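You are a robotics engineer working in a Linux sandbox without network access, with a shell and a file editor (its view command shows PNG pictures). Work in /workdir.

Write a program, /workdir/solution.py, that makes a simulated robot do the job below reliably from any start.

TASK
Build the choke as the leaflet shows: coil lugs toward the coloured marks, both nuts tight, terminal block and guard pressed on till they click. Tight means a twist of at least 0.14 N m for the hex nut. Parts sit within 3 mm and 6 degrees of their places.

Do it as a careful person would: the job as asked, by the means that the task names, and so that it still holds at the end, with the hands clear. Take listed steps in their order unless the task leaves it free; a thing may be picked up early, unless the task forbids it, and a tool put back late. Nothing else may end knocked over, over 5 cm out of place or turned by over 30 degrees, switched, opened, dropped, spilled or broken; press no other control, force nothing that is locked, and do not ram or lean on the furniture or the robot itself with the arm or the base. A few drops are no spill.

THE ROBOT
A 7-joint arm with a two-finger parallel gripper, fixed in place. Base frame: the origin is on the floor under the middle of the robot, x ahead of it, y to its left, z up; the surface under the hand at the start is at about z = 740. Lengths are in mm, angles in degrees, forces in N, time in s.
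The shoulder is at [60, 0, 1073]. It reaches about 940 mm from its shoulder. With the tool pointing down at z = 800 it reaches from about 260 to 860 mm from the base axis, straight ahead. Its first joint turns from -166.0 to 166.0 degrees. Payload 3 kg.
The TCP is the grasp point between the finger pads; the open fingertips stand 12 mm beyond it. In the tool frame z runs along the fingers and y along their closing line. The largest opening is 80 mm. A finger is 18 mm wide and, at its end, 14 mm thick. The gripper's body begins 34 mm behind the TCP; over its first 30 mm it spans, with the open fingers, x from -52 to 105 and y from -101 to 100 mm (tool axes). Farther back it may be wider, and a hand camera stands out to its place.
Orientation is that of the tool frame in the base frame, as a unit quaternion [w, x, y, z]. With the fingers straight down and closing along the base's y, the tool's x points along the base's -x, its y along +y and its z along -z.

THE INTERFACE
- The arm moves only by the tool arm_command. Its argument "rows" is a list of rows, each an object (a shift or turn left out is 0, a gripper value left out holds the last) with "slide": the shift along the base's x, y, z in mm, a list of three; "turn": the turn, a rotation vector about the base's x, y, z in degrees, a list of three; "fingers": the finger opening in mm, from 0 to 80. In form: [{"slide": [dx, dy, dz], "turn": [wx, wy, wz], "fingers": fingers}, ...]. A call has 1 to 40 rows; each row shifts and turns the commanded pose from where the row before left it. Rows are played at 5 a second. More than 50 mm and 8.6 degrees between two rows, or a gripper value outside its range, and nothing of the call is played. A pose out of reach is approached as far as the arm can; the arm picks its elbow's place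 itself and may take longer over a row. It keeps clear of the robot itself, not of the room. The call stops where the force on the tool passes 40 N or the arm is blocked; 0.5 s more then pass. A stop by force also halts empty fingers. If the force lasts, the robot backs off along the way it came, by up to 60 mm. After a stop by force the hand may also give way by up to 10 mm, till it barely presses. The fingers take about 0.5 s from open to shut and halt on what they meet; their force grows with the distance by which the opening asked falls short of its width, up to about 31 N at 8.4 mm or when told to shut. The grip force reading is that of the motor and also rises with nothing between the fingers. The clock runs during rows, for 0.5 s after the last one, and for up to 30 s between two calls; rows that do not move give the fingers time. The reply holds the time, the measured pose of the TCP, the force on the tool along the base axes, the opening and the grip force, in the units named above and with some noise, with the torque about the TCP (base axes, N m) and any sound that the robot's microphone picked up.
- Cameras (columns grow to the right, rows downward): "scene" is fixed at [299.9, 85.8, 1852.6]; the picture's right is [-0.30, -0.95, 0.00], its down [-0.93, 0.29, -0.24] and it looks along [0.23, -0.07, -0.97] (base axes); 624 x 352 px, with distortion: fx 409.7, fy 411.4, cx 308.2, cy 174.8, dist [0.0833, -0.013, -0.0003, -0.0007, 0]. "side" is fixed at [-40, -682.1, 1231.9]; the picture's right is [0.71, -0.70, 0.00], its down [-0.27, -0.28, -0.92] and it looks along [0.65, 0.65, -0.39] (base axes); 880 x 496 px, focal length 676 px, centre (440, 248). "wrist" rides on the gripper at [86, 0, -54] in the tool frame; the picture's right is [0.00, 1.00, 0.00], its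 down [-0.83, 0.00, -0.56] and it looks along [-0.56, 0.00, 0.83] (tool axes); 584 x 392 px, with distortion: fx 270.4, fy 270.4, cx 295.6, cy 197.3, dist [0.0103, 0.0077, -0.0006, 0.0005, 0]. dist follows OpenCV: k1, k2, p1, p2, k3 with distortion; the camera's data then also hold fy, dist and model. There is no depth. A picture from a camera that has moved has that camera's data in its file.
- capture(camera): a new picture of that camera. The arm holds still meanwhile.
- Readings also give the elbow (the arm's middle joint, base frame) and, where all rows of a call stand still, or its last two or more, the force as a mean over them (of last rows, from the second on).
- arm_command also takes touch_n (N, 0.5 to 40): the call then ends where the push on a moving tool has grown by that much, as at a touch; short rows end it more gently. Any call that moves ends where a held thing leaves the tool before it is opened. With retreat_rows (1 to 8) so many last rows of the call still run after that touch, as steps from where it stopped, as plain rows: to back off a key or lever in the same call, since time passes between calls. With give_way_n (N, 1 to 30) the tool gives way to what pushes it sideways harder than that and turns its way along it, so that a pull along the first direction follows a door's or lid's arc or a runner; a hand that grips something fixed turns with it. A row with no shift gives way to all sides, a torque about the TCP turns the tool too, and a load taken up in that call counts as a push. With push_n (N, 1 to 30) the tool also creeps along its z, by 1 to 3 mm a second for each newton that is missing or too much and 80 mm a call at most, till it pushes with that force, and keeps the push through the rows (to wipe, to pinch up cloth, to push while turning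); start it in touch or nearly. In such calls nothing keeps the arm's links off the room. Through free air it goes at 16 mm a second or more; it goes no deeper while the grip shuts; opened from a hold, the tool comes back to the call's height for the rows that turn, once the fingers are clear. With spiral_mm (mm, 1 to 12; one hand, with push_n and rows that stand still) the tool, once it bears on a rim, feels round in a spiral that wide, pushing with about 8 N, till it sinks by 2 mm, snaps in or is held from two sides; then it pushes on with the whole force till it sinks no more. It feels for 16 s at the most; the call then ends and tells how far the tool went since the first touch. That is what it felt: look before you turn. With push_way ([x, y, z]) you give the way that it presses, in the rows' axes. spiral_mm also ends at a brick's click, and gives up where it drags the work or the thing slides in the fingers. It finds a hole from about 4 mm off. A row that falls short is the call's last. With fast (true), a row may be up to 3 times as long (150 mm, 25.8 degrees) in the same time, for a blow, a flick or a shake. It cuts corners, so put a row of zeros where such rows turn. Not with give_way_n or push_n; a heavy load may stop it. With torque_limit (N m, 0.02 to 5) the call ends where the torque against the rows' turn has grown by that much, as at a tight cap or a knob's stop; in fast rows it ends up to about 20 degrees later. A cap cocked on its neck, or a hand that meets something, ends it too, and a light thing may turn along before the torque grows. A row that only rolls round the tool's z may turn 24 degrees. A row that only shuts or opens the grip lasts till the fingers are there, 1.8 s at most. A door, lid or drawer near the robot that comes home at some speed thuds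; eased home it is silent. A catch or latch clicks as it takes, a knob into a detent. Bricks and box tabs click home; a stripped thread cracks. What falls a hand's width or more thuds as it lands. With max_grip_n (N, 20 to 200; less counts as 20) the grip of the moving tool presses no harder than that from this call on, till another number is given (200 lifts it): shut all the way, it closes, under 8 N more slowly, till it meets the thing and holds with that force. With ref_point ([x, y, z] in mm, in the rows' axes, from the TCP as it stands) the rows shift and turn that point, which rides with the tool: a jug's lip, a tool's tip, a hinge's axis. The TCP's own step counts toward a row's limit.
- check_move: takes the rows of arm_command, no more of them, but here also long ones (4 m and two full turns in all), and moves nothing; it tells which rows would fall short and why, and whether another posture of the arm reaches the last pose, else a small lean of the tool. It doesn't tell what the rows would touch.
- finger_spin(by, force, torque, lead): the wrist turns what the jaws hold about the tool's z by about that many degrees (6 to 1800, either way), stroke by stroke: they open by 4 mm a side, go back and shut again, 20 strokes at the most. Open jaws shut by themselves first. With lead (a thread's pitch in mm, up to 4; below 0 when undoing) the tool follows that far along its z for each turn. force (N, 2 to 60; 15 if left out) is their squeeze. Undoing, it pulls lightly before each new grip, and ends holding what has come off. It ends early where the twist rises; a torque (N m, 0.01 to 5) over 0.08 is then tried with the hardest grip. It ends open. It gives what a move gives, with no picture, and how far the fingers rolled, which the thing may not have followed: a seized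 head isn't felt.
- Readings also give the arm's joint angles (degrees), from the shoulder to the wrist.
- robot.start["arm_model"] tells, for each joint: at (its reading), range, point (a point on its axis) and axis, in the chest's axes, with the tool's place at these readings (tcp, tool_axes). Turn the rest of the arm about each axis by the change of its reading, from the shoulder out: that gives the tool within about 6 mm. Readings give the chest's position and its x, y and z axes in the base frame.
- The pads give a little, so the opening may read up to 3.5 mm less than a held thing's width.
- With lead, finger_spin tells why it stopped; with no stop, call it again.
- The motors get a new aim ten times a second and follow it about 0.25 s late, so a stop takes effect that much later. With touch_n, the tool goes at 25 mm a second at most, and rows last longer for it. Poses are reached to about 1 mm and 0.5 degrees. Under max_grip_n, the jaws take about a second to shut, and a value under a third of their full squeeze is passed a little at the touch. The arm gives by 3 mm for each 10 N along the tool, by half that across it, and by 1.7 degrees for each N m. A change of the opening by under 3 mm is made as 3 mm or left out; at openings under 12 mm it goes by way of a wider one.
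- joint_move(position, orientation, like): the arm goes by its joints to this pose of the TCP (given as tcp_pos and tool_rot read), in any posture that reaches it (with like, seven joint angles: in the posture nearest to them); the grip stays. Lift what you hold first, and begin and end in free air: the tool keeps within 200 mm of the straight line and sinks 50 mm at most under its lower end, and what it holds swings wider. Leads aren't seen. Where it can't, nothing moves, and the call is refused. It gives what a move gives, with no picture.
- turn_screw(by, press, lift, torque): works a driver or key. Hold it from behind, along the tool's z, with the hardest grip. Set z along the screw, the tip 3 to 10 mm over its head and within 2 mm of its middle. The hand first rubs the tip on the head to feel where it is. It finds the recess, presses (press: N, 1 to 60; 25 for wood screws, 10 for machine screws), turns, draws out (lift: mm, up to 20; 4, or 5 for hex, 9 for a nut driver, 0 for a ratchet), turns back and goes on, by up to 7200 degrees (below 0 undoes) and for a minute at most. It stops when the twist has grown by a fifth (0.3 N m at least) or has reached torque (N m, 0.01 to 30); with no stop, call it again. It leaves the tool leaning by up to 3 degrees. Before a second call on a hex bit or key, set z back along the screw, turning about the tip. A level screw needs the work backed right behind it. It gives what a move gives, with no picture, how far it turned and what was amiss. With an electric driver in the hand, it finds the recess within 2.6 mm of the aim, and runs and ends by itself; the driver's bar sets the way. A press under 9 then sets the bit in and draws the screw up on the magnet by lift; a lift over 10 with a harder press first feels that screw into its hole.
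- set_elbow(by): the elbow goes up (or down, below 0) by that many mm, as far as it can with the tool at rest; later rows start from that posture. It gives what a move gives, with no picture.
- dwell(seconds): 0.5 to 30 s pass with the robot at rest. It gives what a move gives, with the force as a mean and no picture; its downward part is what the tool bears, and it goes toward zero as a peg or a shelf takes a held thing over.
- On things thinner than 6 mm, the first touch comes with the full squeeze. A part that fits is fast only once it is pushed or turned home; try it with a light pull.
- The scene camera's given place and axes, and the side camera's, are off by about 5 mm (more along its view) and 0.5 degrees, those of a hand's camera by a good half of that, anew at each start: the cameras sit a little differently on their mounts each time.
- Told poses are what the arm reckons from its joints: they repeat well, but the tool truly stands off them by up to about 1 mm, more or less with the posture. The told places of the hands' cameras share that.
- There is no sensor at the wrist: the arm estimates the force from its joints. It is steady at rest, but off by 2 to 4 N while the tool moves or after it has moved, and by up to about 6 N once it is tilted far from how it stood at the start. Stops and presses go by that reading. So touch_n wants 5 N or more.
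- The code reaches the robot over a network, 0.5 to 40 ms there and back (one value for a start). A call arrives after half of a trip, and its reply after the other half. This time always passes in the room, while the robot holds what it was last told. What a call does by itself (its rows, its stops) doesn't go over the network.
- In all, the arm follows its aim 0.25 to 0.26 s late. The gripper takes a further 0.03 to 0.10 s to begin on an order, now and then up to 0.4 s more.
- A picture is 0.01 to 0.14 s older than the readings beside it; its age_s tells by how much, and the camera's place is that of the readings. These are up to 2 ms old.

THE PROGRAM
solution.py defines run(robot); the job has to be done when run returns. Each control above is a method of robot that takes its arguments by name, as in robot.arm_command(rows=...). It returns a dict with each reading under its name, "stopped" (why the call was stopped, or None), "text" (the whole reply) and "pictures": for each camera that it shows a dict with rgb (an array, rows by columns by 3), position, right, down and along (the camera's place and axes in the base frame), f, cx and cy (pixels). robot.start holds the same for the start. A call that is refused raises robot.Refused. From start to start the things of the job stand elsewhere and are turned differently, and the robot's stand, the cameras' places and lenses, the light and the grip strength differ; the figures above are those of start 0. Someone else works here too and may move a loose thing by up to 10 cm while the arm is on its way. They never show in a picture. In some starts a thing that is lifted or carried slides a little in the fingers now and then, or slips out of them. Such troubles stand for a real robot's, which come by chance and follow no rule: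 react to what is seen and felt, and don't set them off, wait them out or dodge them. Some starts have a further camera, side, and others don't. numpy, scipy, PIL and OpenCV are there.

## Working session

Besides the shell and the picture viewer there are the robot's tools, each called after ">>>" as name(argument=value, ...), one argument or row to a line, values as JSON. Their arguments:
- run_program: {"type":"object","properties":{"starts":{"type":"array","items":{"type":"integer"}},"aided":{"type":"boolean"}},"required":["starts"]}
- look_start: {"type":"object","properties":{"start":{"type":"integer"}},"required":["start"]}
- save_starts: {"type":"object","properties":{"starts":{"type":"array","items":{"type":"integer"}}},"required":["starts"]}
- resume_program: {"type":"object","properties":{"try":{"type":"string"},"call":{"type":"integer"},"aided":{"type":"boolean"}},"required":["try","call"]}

Start 0 reads:
clock: 0.0
tcp_pos: [391.6, -5.7, 1091.3]
tool_rot: [0.0, -0.001, 1.0, 0.0]
ft_force: [0.0, 0.0, 0.0]
wrist_torque: [0.0, 0.0, 0.0]
gripper_width: 79.9
grasp_force: 0.1
joint angles: [3.2, -40.7, -3.7, 152.8, -2.6, 67.9, 1.3]
elbow: [-82.9, -13.3, 1365.9]
chest position: [-0.1, 0.0, 1073.0]
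chest axes: [[1.0, 0.0, 0.0], [0.0, 1.0, 0.0], [0.0, 0.0, 1.0]]
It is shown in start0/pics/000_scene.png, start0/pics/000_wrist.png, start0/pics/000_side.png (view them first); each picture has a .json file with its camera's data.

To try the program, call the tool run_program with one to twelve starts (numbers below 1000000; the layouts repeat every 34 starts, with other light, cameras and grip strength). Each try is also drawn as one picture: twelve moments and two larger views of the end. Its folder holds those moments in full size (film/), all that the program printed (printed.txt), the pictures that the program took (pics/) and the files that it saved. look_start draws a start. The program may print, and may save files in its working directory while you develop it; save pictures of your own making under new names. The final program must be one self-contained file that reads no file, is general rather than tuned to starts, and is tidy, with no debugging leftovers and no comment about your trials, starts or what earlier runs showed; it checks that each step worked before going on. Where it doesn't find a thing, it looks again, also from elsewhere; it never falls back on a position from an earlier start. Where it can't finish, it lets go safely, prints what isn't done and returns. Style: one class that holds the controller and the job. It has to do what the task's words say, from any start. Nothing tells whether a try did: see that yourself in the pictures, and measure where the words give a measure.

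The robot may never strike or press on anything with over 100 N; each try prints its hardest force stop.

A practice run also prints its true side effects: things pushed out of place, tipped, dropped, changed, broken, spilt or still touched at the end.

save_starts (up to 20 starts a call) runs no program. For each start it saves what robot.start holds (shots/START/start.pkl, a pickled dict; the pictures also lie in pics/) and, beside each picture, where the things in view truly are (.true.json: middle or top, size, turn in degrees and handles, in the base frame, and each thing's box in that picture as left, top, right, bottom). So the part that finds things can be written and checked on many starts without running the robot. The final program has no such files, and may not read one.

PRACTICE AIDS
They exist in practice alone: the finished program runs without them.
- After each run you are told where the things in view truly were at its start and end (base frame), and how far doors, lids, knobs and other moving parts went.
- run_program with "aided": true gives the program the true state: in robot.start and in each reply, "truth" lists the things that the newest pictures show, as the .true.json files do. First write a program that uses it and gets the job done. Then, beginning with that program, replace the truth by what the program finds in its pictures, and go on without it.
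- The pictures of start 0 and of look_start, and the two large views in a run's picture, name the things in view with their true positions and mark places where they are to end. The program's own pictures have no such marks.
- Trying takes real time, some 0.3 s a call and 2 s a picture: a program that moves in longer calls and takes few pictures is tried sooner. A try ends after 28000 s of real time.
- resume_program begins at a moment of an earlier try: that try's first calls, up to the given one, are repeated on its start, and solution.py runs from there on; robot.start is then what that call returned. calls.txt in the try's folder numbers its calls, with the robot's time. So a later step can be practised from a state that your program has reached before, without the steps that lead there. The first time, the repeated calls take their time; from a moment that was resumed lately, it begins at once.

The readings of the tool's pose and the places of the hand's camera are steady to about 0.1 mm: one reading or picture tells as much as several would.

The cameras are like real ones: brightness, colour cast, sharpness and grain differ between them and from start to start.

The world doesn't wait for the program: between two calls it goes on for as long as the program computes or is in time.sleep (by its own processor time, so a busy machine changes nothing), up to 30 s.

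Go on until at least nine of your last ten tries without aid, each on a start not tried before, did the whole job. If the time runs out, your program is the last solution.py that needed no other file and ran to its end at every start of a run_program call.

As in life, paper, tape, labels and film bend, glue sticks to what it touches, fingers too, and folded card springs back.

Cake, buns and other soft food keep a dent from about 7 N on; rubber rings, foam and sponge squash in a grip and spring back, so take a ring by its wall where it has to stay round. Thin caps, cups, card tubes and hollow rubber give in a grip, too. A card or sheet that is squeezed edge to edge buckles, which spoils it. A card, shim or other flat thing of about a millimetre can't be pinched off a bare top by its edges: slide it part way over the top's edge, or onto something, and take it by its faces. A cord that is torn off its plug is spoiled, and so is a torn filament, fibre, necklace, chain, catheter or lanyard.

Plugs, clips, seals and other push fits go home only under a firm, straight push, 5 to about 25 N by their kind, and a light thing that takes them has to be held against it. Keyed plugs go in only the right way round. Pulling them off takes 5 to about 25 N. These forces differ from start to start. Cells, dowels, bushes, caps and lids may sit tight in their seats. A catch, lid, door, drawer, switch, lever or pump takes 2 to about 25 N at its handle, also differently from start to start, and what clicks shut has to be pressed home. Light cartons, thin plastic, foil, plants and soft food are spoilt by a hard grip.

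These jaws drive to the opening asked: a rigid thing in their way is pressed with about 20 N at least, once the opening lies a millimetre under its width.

```bash
cd /workdir; ls -laR . | head -60; cat start0/pics/*.json; nproc; free -g; python3 -c "import cv2, scipy, numpy; print(cv2.__version__, scipy.__version__, numpy.__version__)"; pip list 2>/dev/null | head -50
```

```text
.:
total 16
drwxr-xr-x  4 agent agent 4096 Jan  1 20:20 .
drwxr-xr-x 22 root  root  4096 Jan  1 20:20 ..
drwxr-xr-x  2 agent agent 4096 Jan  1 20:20 pics
drwxr-xr-x  3 agent agent 4096 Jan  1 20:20 start0

./pics:
total 8
drwxr-xr-x 2 agent agent 4096 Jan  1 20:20 .
drwxr-xr-x 4 agent agent 4096 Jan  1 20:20 ..

./start0:
total 12
drwxr-xr-x 3 agent agent 4096 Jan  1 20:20 .
drwxr-xr-x 4 agent agent 4096 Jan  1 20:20 ..
drwxr-xr-x 2 agent agent 4096 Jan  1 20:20 pics

./start0/pics:
total 1304
drwxr-xr-x 2 agent agent   4096 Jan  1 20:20 .
drwxr-xr-x 3 agent agent   4096 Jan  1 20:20 ..
-rw-r--r-- 1 agent agent    274 Jan  1  1970 000_scene.json
-rw-r--r-- 1 agent agent 279557 Jan  1  1970 000_scene.png
-rw-r--r-- 1 agent agent    194 Jan  1  1970 000_side.json
-rw-r--r-- 1 agent agent 697913 Jan  1  1970 000_side.png
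-rw-r--r-- 1 agent agent    270 Jan  1  1970 000_wrist.json
-rw-r--r-- 1 agent agent 330896 Jan  1  1970 000_wrist.png
{"position": [299.9, 85.8, 1852.6], "right": [-0.2999, -0.954, 0.0], "down": [-0.9263, 0.2912, -0.2393], "along": [0.2283, -0.0718, -0.9709], "f": 409.7, "cx": 308.2, "cy": 174.8, "fy": 411.4, "dist": [0.0833, -0.013, -0.0003, -0.0007, 0], "model": "radial", "age_s": 0.033}{"position": [-40.0, -682.1, 1231.9], "right": [0.71, -0.7042, 0.0], "down": [-0.2747, -0.277, -0.9208], "along": [0.6484, 0.6538, -0.3901], "f": 676.2, "cx": 440.0, "cy": 248.0, "age_s": 0.045}{"position": [306.1, -6.0, 1145.5], "right": [0.0004, 1.0, -0.0002], "down": [0.826, -0.0002, 0.5638], "along": [0.5638, -0.0003, -0.826], "f": 270.4, "cx": 295.6, "cy": 197.3, "fy": 270.4, "dist": [0.0103, 0.0077, -0.0006, 0.0005, 0], "model": "radial", "age_s": 0.042}2
               total        used        free      shared  buff/cache   available
Mem:               3           0           3           0           0           3
Swap:              0           0           0
4.12.0 1.16.1 2.3.5
```

View /workdir/start0/pics/000_scene.png

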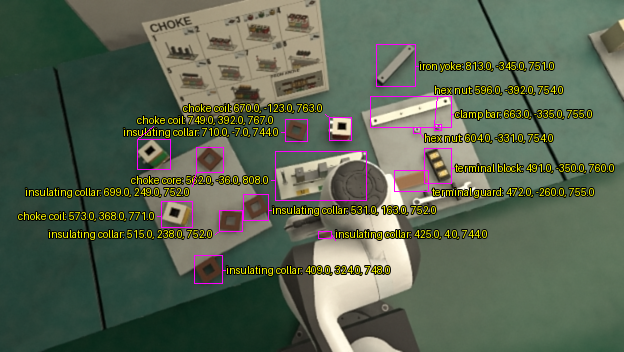

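View /workdir/start0/pics/000_wrist.png

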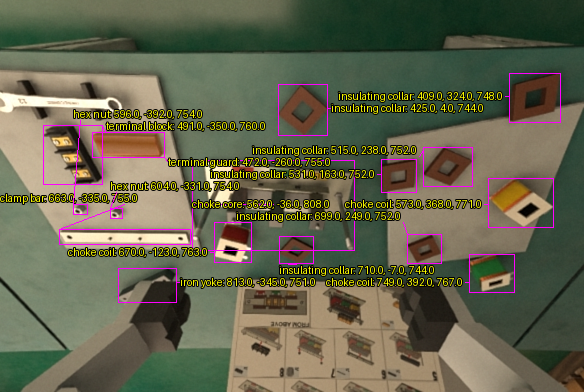

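View /workdir/start0/pics/000_side.png

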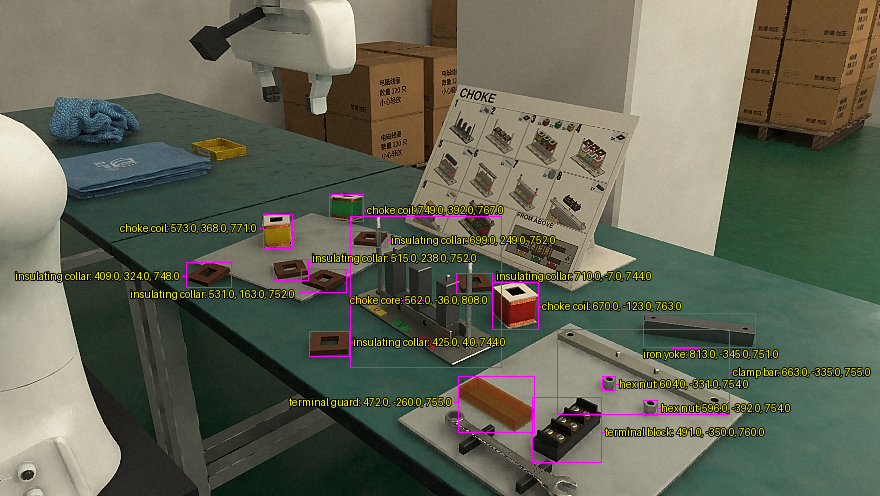

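>>> save_starts(
  starts=[0,1,2,3,4,5,6,7,8,9,10,11,12,13,14,15,16,17,18,19],
)

```text
shots/0: start.pkl, pics/000_scene.true.json, pics/000_wrist.true.json, pics/000_side.true.json
shots/1: start.pkl, pics/000_scene.true.json, pics/000_wrist.true.json, pics/000_side.true.json
shots/2: start.pkl, pics/000_scene.true.json, pics/000_wrist.true.json, pics/000_side.true.json
shots/3: start.pkl, pics/000_scene.true.json, pics/000_wrist.true.json, pics/000_side.true.json
shots/4: start.pkl, pics/000_scene.true.json, pics/000_wrist.true.json, pics/000_side.true.json
shots/5: start.pkl, pics/000_scene.true.json, pics/000_wrist.true.json, pics/000_side.true.json
shots/6: start.pkl, pics/000_scene.true.json, pics/000_wrist.true.json, pics/000_side.true.json
shots/7: start.pkl, pics/000_scene.true.json, pics/000_wrist.true.json, pics/000_side.true.json
shots/8: start.pkl, pics/000_scene.true.json, pics/000_wrist.true.json, pics/000_side.true.json
shots/9: start.pkl, pics/000_scene.true.json, pics/000_wrist.true.json, pics/000_side.true.json
shots/10: start.pkl, pics/000_scene.true.json, pics/000_wrist.true.json, pics/000_side.true.json
shots/11: start.pkl, pics/000_scene.true.json, pics/000_wrist.true.json, pics/000_side.true.json
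shots/12: start.pkl, pics/000_scene.true.json, pics/000_wrist.true.json, pics/000_side.true.json
shots/13: start.pkl, pics/000_scene.true.json, pics/000_wrist.true.json, pics/000_side.true.json
shots/14: start.pkl, pics/000_scene.true.json, pics/000_wrist.true.json, pics/000_side.true.json
shots/15: start.pkl, pics/000_scene.true.json, pics/000_wrist.true.json, pics/000_side.true.json
shots/16: start.pkl, pics/000_scene.true.json, pics/000_wrist.true.json, pics/000_side.true.json
shots/17: start.pkl, pics/000_scene.true.json, pics/000_wrist.true.json, pics/000_side.true.json
shots/18: start.pkl, pics/000_scene.true.json, pics/000_wrist.true.json, pics/000_side.true.json
shots/19: start.pkl, pics/000_scene.true.json, pics/000_wrist.true.json, pics/000_side.true.json
```

>>> save_starts(
  starts=[20,21,22,23,24,25,26,27,28,29,30,31,32,33],
)

```text
shots/20: start.pkl, pics/000_scene.true.json, pics/000_wrist.true.json, pics/000_side.true.json
shots/21: start.pkl, pics/000_scene.true.json, pics/000_wrist.true.json, pics/000_side.true.json
shots/22: start.pkl, pics/000_scene.true.json, pics/000_wrist.true.json, pics/000_side.true.json
shots/23: start.pkl, pics/000_scene.true.json, pics/000_wrist.true.json, pics/000_side.true.json
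shots/24: start.pkl, pics/000_scene.true.json, pics/000_wrist.true.json, pics/000_side.true.json
shots/25: start.pkl, pics/000_scene.true.json, pics/000_wrist.true.json, pics/000_side.true.json
shots/26: start.pkl, pics/000_scene.true.json, pics/000_wrist.true.json, pics/000_side.true.json
shots/27: start.pkl, pics/000_scene.true.json, pics/000_wrist.true.json, pics/000_side.true.json
shots/28: start.pkl, pics/000_scene.true.json, pics/000_wrist.true.json, pics/000_side.true.json
shots/29: start.pkl, pics/000_scene.true.json, pics/000_wrist.true.json, pics/000_side.true.json
shots/30: start.pkl, pics/000_scene.true.json, pics/000_wrist.true.json, pics/000_side.true.json
shots/31: start.pkl, pics/000_scene.true.json, pics/000_wrist.true.json, pics/000_side.true.json
shots/32: start.pkl, pics/000_scene.true.json, pics/000_wrist.true.json, pics/000_side.true.json
shots/33: start.pkl, pics/000_scene.true.json, pics/000_wrist.true.json, pics/000_side.true.json
```

```bash
cd /workdir; ls -R shots/0; python3 -c "
import json,pickle
d=json.load(open('shots/0/pics/000_scene.true.json'))
print(type(d))
for t in (d if isinstance(d,list) else d.items()): print(t)
s=pickle.load(open('shots/0/start.pkl','rb'))
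for k,v in s.items():
    if k!='pictures': print(k,v)
for k,v in s['pictures'].items(): print(k,{a:(b if a!='rgb' else b.shape) for a,b in v.items()})
"
```

```text
shots/0:
pics
start.pkl

shots/0/pics:
000_scene.json
000_scene.png
000_scene.true.json
000_side.json
000_side.png
000_side.true.json
000_wrist.json
000_wrist.png
000_wrist.true.json
<class 'dict'>
('time_s', 0.0)
('things', [{'name': 'choke core', 'centre': [562.0, -36.0, 808.0], 'size': [250.0, 90.0, 137.0], 'yaw': -95.0, 'tilt': 0, 'foot_top_z': [740.0, 877.0], 'box': [275, 151, 366, 200]}, {'name': 'insulating collar', 'centre': [515.0, 238.0, 752.0], 'size': [50.0, 52.0, 8.0], 'yaw': -23.0, 'tilt': 0, 'foot_top_z': [748.0, 756.0], 'box': [219, 210, 242, 231]}, {'name': 'insulating collar', 'centre': [710.0, -7.0, 744.0], 'size': [50.0, 52.0, 8.0], 'yaw': -35.0, 'tilt': 0, 'foot_top_z': [740.0, 748.0], 'box': [285, 119, 307, 141]}, {'name': 'choke coil', 'centre': [573.0, 368.0, 771.0], 'size': [48.0, 59.0, 46.0], 'yaw': 147.0, 'tilt': 0, 'foot_top_z': [748.0, 794.0], 'box': [161, 201, 192, 227]}, {'name': 'insulating collar', 'centre': [531.0, 163.0, 752.0], 'size': [50.0, 52.0, 8.0], 'yaw': 11.0, 'tilt': 0, 'foot_top_z': [748.0, 756.0], 'box': [243, 194, 268, 220]}, {'name': 'insulating collar', 'centre': [409.0, 324.0, 748.0], 'size': [50.0, 52.0, 8.0], 'yaw': 14.0, 'tilt': 10, 'foot_top_z': [740.0, 757.0], 'box': [194, 255, 222, 283]}, {'name': 'choke coil', 'centre': [749.0, 392.0, 767.0], 'size': [48.0, 59.0, 46.0], 'yaw': -153.0, 'tilt': 12, 'foot_top_z': [740.0, 795.0], 'box': [137, 139, 170, 169]}, {'name': 'insulating collar', 'centre': [425.0, 4.0, 744.0], 'size': [50.0, 52.0, 8.0], 'yaw': -130.0, 'tilt': 0, 'foot_top_z': [740.0, 748.0], 'box': [318, 231, 331, 238]}, {'name': 'insulating collar',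 'centre': [699.0, 249.0, 752.0], 'size': [50.0, 52.0, 8.0], 'yaw': 122.0, 'tilt': 0, 'foot_top_z': [748.0, 756.0], 'box': [196, 147, 223, 172]}, {'name': 'choke coil', 'centre': [670.0, -123.0, 763.0], 'size': [48.0, 59.0, 46.0], 'yaw': 159.0, 'tilt': 0, 'foot_top_z': [740.0, 786.0], 'box': [329, 117, 351, 140]}, {'name': 'iron yoke', 'centre': [813.0, -345.0, 751.0], 'size': [146.0, 24.0, 22.0], 'yaw': 120.0, 'tilt': 0, 'foot_top_z': [740.0, 762.0], 'box': [376, 44, 415, 86]}, {'name': 'clamp bar', 'centre': [663.0, -335.0, 755.0], 'size': [236.0, 24.0, 15.0], 'yaw': -91.0, 'tilt': 0, 'foot_top_z': [748.0, 763.0], 'box': [370, 96, 451, 127]}, {'name': 'hex nut', 'centre': [604.0, -331.0, 754.0], 'size': [13.0, 15.0, 12.0], 'yaw': -14.0, 'tilt': 0, 'foot_top_z': [748.0, 760.0], 'box': [413, 127, 420, 133]}, {'name': 'hex nut', 'centre': [596.0, -392.0, 754.0], 'size': [13.0, 15.0, 12.0], 'yaw': 98.0, 'tilt': 0, 'foot_top_z': [748.0, 760.0], 'box': [434, 124, 441, 130]}, {'name': 'terminal block', 'centre': [491.0, -350.0, 760.0], 'size': [90.0, 32.0, 25.0], 'yaw': 3.0, 'tilt': 0, 'foot_top_z': [748.0, 773.0], 'box': [424, 148, 451, 183]}, {'name': 'terminal guard', 'centre': [472.0, -260.0, 755.0], 'size': [90.0, 33.0, 15.0], 'yaw': -91.0, 'tilt': 0, 'foot_top_z': [748.0, 763.0], 'box': [394, 170, 428, 191]}])
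stopped None
text clock: 0.0
tcp_pos: [391.6, -5.7, 1091.3]
tool_rot: [0.0, -0.001, 1.0, 0.0]
ft_force: [0.0, 0.0, 0.0]
wrist_torque: [0.0, 0.0, 0.0]
gripper_width: 79.9
grasp_force: 0.1
joint angles: [3.2, -40.7, -3.7, 152.8, -2.6, 67.9, 1.3]
elbow: [-82.9, -13.3, 1365.9]
chest position: [-0.1, 0.0, 1073.0]
chest axes: [[1.0, 0.0, 0.0], [0.0, 1.0, 0.0], [0.0, 0.0, 1.0]]
clock 0.0
tcp_pos [391.6, -5.7, 1091.3]
tool_rot [0.0, -0.001, 1.0, 0.0]
ft_force [0.0, 0.0, 0.0]
wrist_torque [0.0, 0.0, 0.0]
gripper_width 79.9
grasp_force 0.1
joint angles [3.2, -40.7, -3.7, 152.8, -2.6, 67.9, 1.3]
elbow [-82.9, -13.3, 1365.9]
chest position [-0.1, 0.0, 1073.0]
chest axes [[1.0, 0.0, 0.0], [0.0, 1.0, 0.0], [0.0, 0.0, 1.0]]
arm_model {'at': [3.2, -40.73, -3.71, 152.8, -2.58, 67.87, 1.28], 'range': [[-164.0, 164.0], [-99.0, 99.0], [-164.0, 164.0], [6.0, 174.0], [-164.0, 164.0], [-33.0, 179.0], [-209.0, 119.0]], 'point': [[60.0, 0.0, 0.0], [60.0, 0.0, 0.0], [-145.9, -11.5, 239.4], [-83.3, -13.3, 293.2], [303.5, -7.9, 225.0], [303.5, -7.9, 225.0], [391.5, -5.7, 118.1]], 'axis': [[0.0, 0.0, 1.0], [-0.0558, 0.9984, 0.0], [-0.6515, -0.0364, 0.7578], [-0.0067, 0.9991, 0.0422], [0.9262, 0.0221, -0.3763], [-0.0237, 0.9997, 0.0005], [0.0004, 0.0005, -1.0]], 'slides': [False, False, False, False, False, False, False], 'tcp': [391.5, -5.7, 18.1], 'tool_axes': [[-1.0, -0.0014, -0.0004], [-0.0014, 1.0, 0.0005], [0.0004, 0.0005, -1.0]]}
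scene {'position': array([ 299.9,   85.8, 1852.6]), 'right': array([-0.2999, -0.954 ,  0.    ]), 'down': array([-0.9263,  0.2912, -0.2393]), 'along': array([ 0.2283, -0.0718, -0.9709]), 'f': 409.7, 'cx': 308.2, 'cy': 174.8, 'fy': 411.4, 'dist': array([ 0.0833, -0.013 , -0.0003, -0.0007,  0.    ]), 'model': 'radial', 'age_s': 0.033, 'rgb': (352, 624, 3)}
wrist {'position': array([ 306.1,   -6. , 1145.5]), 'right': array([ 4.e-04,  1.e+00, -2.e-04]), 'down': array([ 8.260e-01, -2.000e-04,  5.638e-01]), 'along': array([ 5.638e-01, -3.000e-04, -8.260e-01]), 'f': 270.4, 'cx': 295.6, 'cy': 197.3, 'fy': 270.4, 'dist': array([ 0.0103,  0.0077, -0.0006,  0.0005,  0.    ]), 'model': 'radial', 'age_s': 0.042, 'rgb': (392, 584, 3)}
side {'position': array([ -40. , -682.1, 1231.9]), 'right': array([ 0.71  , -0.7042,  0.    ]), 'down': array([-0.2747, -0.277 , -0.9208]), 'along': array([ 0.6484,  0.6538, -0.3901]), 'f': 676.2, 'cx': 440.0, 'cy': 248.0, 'age_s': 0.045, 'rgb': (496, 880, 3)}
```

```bash
cd /workdir; mkdir -p v; python3 -c "
import pickle,cv2,numpy as np
s=pickle.load(open('shots/0/start.pkl','rb'))
im=s['pictures']['side']['rgb'][...,::-1]
cv2.imwrite('v/a.png',cv2.resize(im[70:300,390:660],None,fx=5,fy=5,interpolation=cv2.INTER_CUBIC))
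cv2.imwrite('v/b.png',cv2.resize(im[180:496,160:780],None,fx=2.5,fy=2.5,interpolation=cv2.INTER_CUBIC))
ims=[]
for i in range(34):
    s=pickle.load(open(f'shots/{i}/start.pkl','rb'))
    print(i,s['tcp_pos'],s['tool_rot'],{k:(v['rgb'].shape[:2],round(v['f']),np.round(v['position']).tolist()) for k,v in s['pictures'].items()})
    ims.append(cv2.resize(s['pictures']['scene']['rgb'][...,::-1],(624,352)))
for k in range(3):
    sub=ims[k*12:k*12+12]
    while len(sub)<12: sub.append(np.zeros_like(ims[0]))
    cv2.imwrite(f'v/m{k}.png',np.vstack([np.hstack(sub[r*3:r*3+3]) for r in range(4)]))
"
```

```text
0 [391.6, -5.7, 1091.3] [0.0, -0.001, 1.0, 0.0] {'scene': ((352, 624), 410, [300.0, 86.0, 1853.0]), 'wrist': ((392, 584), 270, [306.0, -6.0, 1146.0]), 'side': ((496, 880), 676, [-40.0, -682.0, 1232.0])}
1 [388.2, -290.9, 1018.5] [-0.001, -0.001, 1.0, 0.0] {'scene': ((352, 624), 307, [-50.0, -381.0, 1906.0]), 'wrist': ((392, 584), 270, [303.0, -291.0, 1074.0]), 'side': ((496, 880), 672, [-720.0, -442.0, 1204.0])}
2 [345.6, 392.7, 1104.8] [0.0, 0.0, 1.0, 0.0] {'scene': ((352, 624), 383, [-158.0, 394.0, 2216.0]), 'wrist': ((392, 584), 270, [260.0, 392.0, 1159.0]), 'side': ((496, 880), 681, [-588.0, 1249.0, 1295.0])}
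3 [64.1, 418.0, 1034.7] [0.0, 0.0, 1.0, -0.002] {'scene': ((352, 624), 463, [382.0, -94.0, 2244.0]), 'wrist': ((392, 584), 270, [-21.0, 418.0, 1089.0]), 'side': ((496, 880), 620, [646.0, -641.0, 1250.0])}
4 [390.5, 288.3, 1027.3] [0.0, -0.001, 1.0, 0.0] {'scene': ((352, 624), 251, [645.0, 271.0, 1912.0]), 'wrist': ((392, 584), 270, [305.0, 288.0, 1082.0]), 'side': ((496, 880), 618, [772.0, -601.0, 1129.0])}
5 [345.0, 440.8, 1083.9] [0.0, 0.0, 1.0, 0.0] {'scene': ((352, 624), 384, [718.0, 457.0, 1884.0]), 'wrist': ((392, 584), 270, [260.0, 441.0, 1138.0]), 'side': ((496, 880), 653, [682.0, -560.0, 1142.0])}
6 [441.4, -223.6, 1018.5] [0.0, 0.0, 1.0, 0.0] {'scene': ((352, 624), 407, [464.0, -109.0, 1906.0]), 'wrist': ((392, 584), 270, [356.0, -223.0, 1073.0]), 'side': ((496, 880), 679, [-501.0, -277.0, 1083.0])}
7 [361.6, -119.8, 1086.1] [0.0, 0.0, 1.0, 0.0] {'scene': ((352, 624), 355, [528.0, 111.0, 1954.0]), 'wrist': ((392, 584), 270, [276.0, -120.0, 1141.0]), 'side': ((496, 880), 524, [486.0, 1002.0, 1311.0])}
8 [349.6, 437.0, 1043.6] [0.0, 0.0, 1.0, 0.0] {'scene': ((352, 624), 463, [85.0, 186.0, 2241.0]), 'wrist': ((392, 584), 270, [264.0, 437.0, 1098.0]), 'side': ((496, 880), 650, [491.0, -590.0, 1179.0])}
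9 [242.0, 497.9, 1103.2] [0.0, 0.0, 1.0, 0.0] {'scene': ((352, 624), 338, [331.0, 603.0, 1894.0]), 'wrist': ((392, 584), 270, [157.0, 498.0, 1158.0]), 'side': ((496, 880), 679, [530.0, -587.0, 1094.0])}
10 [144.3, 347.7, 1058.5] [-0.001, 0.0, 1.0, 0.0] {'scene': ((352, 624), 462, [16.0, 323.0, 2226.0]), 'wrist': ((392, 584), 270, [59.0, 348.0, 1113.0]), 'side': ((496, 880), 597, [824.0, -583.0, 1132.0])}
11 [381.1, -282.9, 1011.4] [0.0, 0.001, 1.0, 0.0] {'scene': ((352, 624), 334, [579.0, -599.0, 1865.0]), 'wrist': ((392, 584), 270, [296.0, -283.0, 1066.0]), 'side': ((496, 880), 593, [576.0, 676.0, 1286.0])}
12 [54.0, 476.4, 1053.7] [-0.001, 0.0, 1.0, 0.0] {'scene': ((352, 624), 463, [245.0, -22.0, 1877.0]), 'wrist': ((392, 584), 270, [-31.0, 477.0, 1108.0]), 'side': ((496, 880), 681, [478.0, -1051.0, 1235.0])}
13 [222.9, 412.9, 1082.4] [0.0, 0.0, 1.0, 0.0] {'scene': ((352, 624), 393, [231.0, 201.0, 1963.0]), 'wrist': ((392, 584), 270, [137.0, 413.0, 1137.0]), 'side': ((496, 880), 681, [763.0, -537.0, 1118.0])}
14 [437.9, 209.8, 1071.5] [0.0, 0.0, 1.0, 0.0] {'scene': ((352, 624), 460, [248.0, -150.0, 1909.0]), 'wrist': ((392, 584), 270, [352.0, 210.0, 1126.0]), 'side': ((496, 880), 571, [73.0, -960.0, 1110.0])}
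15 [169.9, 442.1, 1055.0] [0.0, 0.0, 1.0, 0.0] {'scene': ((352, 624), 339, [171.0, 531.0, 2259.0]), 'wrist': ((392, 584), 270, [85.0, 442.0, 1109.0]), 'side': ((496, 880), 640, [714.0, -487.0, 1195.0])}
16 [259.5, 491.5, 1024.2] [0.0, 0.0, 1.0, 0.0] {'scene': ((352, 624), 463, [-11.0, 138.0, 2218.0]), 'wrist': ((392, 584), 270, [174.0, 491.0, 1079.0]), 'side': ((496, 880), 681, [352.0, -561.0, 1084.0])}
17 [498.3, 218.2, 1022.5] [0.0, 0.0, 1.0, 0.0] {'scene': ((352, 624), 463, [63.0, 245.0, 1915.0]), 'wrist': ((392, 584), 270, [413.0, 218.0, 1077.0]), 'side': ((496, 880), 648, [853.0, -442.0, 1168.0])}
18 [348.2, 337.1, 1096.5] [-0.001, 0.001, 1.0, -0.001] {'scene': ((352, 624), 305, [725.0, 248.0, 1890.0]), 'wrist': ((392, 584), 270, [263.0, 337.0, 1151.0]), 'side': ((496, 880), 581, [758.0, -553.0, 1167.0])}
19 [443.5, 63.2, 1068.2] [0.0, -0.001, 1.0, 0.0] {'scene': ((352, 624), 461, [755.0, 354.0, 1856.0]), 'wrist': ((392, 584), 270, [358.0, 63.0, 1122.0]), 'side': ((496, 880), 583, [268.0, -846.0, 1203.0])}
20 [421.8, -94.5, 1101.9] [-0.001, 0.0, 1.0, 0.0] {'scene': ((352, 624), 447, [280.0, -485.0, 2248.0]), 'wrist': ((392, 584), 270, [336.0, -95.0, 1157.0]), 'side': ((496, 880), 681, [413.0, 1092.0, 1131.0])}
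21 [326.6, -359.0, 1105.6] [0.0, 0.0, 1.0, 0.0] {'scene': ((352, 624), 463, [56.0, 242.0, 2140.0]), 'wrist': ((392, 584), 270, [241.0, -359.0, 1160.0]), 'side': ((496, 880), 571, [290.0, -938.0, 1155.0])}
22 [516.9, 6.8, 1014.2] [-0.001, 0.0, 1.0, 0.0] {'scene': ((352, 624), 442, [215.0, 143.0, 1908.0]), 'wrist': ((392, 584), 270, [432.0, 6.0, 1069.0]), 'side': ((496, 880), 613, [-489.0, 474.0, 1272.0])}
23 [142.8, -421.8, 1070.5] [0.001, 0.001, 1.0, 0.0] {'scene': ((352, 624), 324, [303.0, -40.0, 1878.0]), 'wrist': ((392, 584), 270, [58.0, -422.0, 1125.0]), 'side': ((496, 880), 681, [-506.0, -577.0, 1221.0])}
24 [508.3, -30.6, 1105.0] [0.0, 0.0, 1.0, 0.0] {'scene': ((352, 624), 264, [79.0, 394.0, 1916.0]), 'wrist': ((392, 584), 270, [423.0, -31.0, 1160.0]), 'side': ((496, 880), 634, [431.0, -714.0, 1348.0])}
25 [259.5, 329.2, 1030.4] [0.001, 0.001, 1.0, 0.001] {'scene': ((352, 624), 322, [-5.0, 342.0, 1912.0]), 'wrist': ((392, 584), 270, [174.0, 329.0, 1085.0]), 'side': ((496, 880), 681, [603.0, -935.0, 1410.0])}
26 [375.0, -30.1, 1069.4] [0.0, -0.001, 1.0, 0.0] {'scene': ((352, 624), 304, [342.0, 317.0, 1835.0]), 'wrist': ((392, 584), 270, [290.0, -31.0, 1124.0]), 'side': ((496, 880), 676, [26.0, -707.0, 1147.0])}
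27 [323.2, 361.3, 1090.4] [-0.001, -0.001, 1.0, -0.001] {'scene': ((352, 624), 463, [530.0, 655.0, 1905.0]), 'wrist': ((392, 584), 270, [237.0, 361.0, 1145.0]), 'side': ((496, 880), 595, [719.0, -516.0, 1110.0])}
28 [404.9, -50.9, 1021.8] [-0.001, 0.003, 1.0, 0.002] {'scene': ((352, 624), 456, [182.0, 534.0, 2161.0]), 'wrist': ((392, 584), 270, [320.0, -51.0, 1076.0]), 'side': ((496, 880), 528, [294.0, 1047.0, 1307.0])}
29 [340.6, 444.1, 1038.2] [0.0, 0.0, 1.0, 0.0] {'scene': ((352, 624), 299, [347.0, -229.0, 1874.0]), 'wrist': ((392, 584), 270, [255.0, 444.0, 1093.0]), 'side': ((496, 880), 666, [-222.0, 691.0, 1212.0])}
30 [441.7, 136.0, 1042.3] [0.0, -0.001, 1.0, 0.0] {'scene': ((352, 624), 266, [293.0, 491.0, 1944.0]), 'wrist': ((392, 584), 270, [356.0, 136.0, 1097.0]), 'side': ((496, 880), 632, [630.0, -725.0, 1161.0])}
31 [513.6, -57.3, 1027.9] [-0.001, 0.0, 1.0, 0.0] {'scene': ((352, 624), 463, [266.0, 172.0, 2246.0]), 'wrist': ((392, 584), 270, [428.0, -57.0, 1082.0]), 'side': ((496, 880), 681, [-111.0, -725.0, 1169.0])}
32 [438.6, -278.7, 1088.1] [0.0, 0.0, 1.0, 0.001] {'scene': ((352, 624), 351, [191.0, 378.0, 1873.0]), 'wrist': ((392, 584), 270, [353.0, -279.0, 1143.0]), 'side': ((496, 880), 618, [93.0, -847.0, 1132.0])}
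33 [225.7, 460.7, 1082.4] [0.0, 0.0, 1.0, 0.001] {'scene': ((352, 624), 367, [418.0, -62.0, 1899.0]), 'wrist': ((392, 584), 270, [140.0, 460.0, 1137.0]), 'side': ((496, 880), 571, [-296.0, 867.0, 1307.0])}
```

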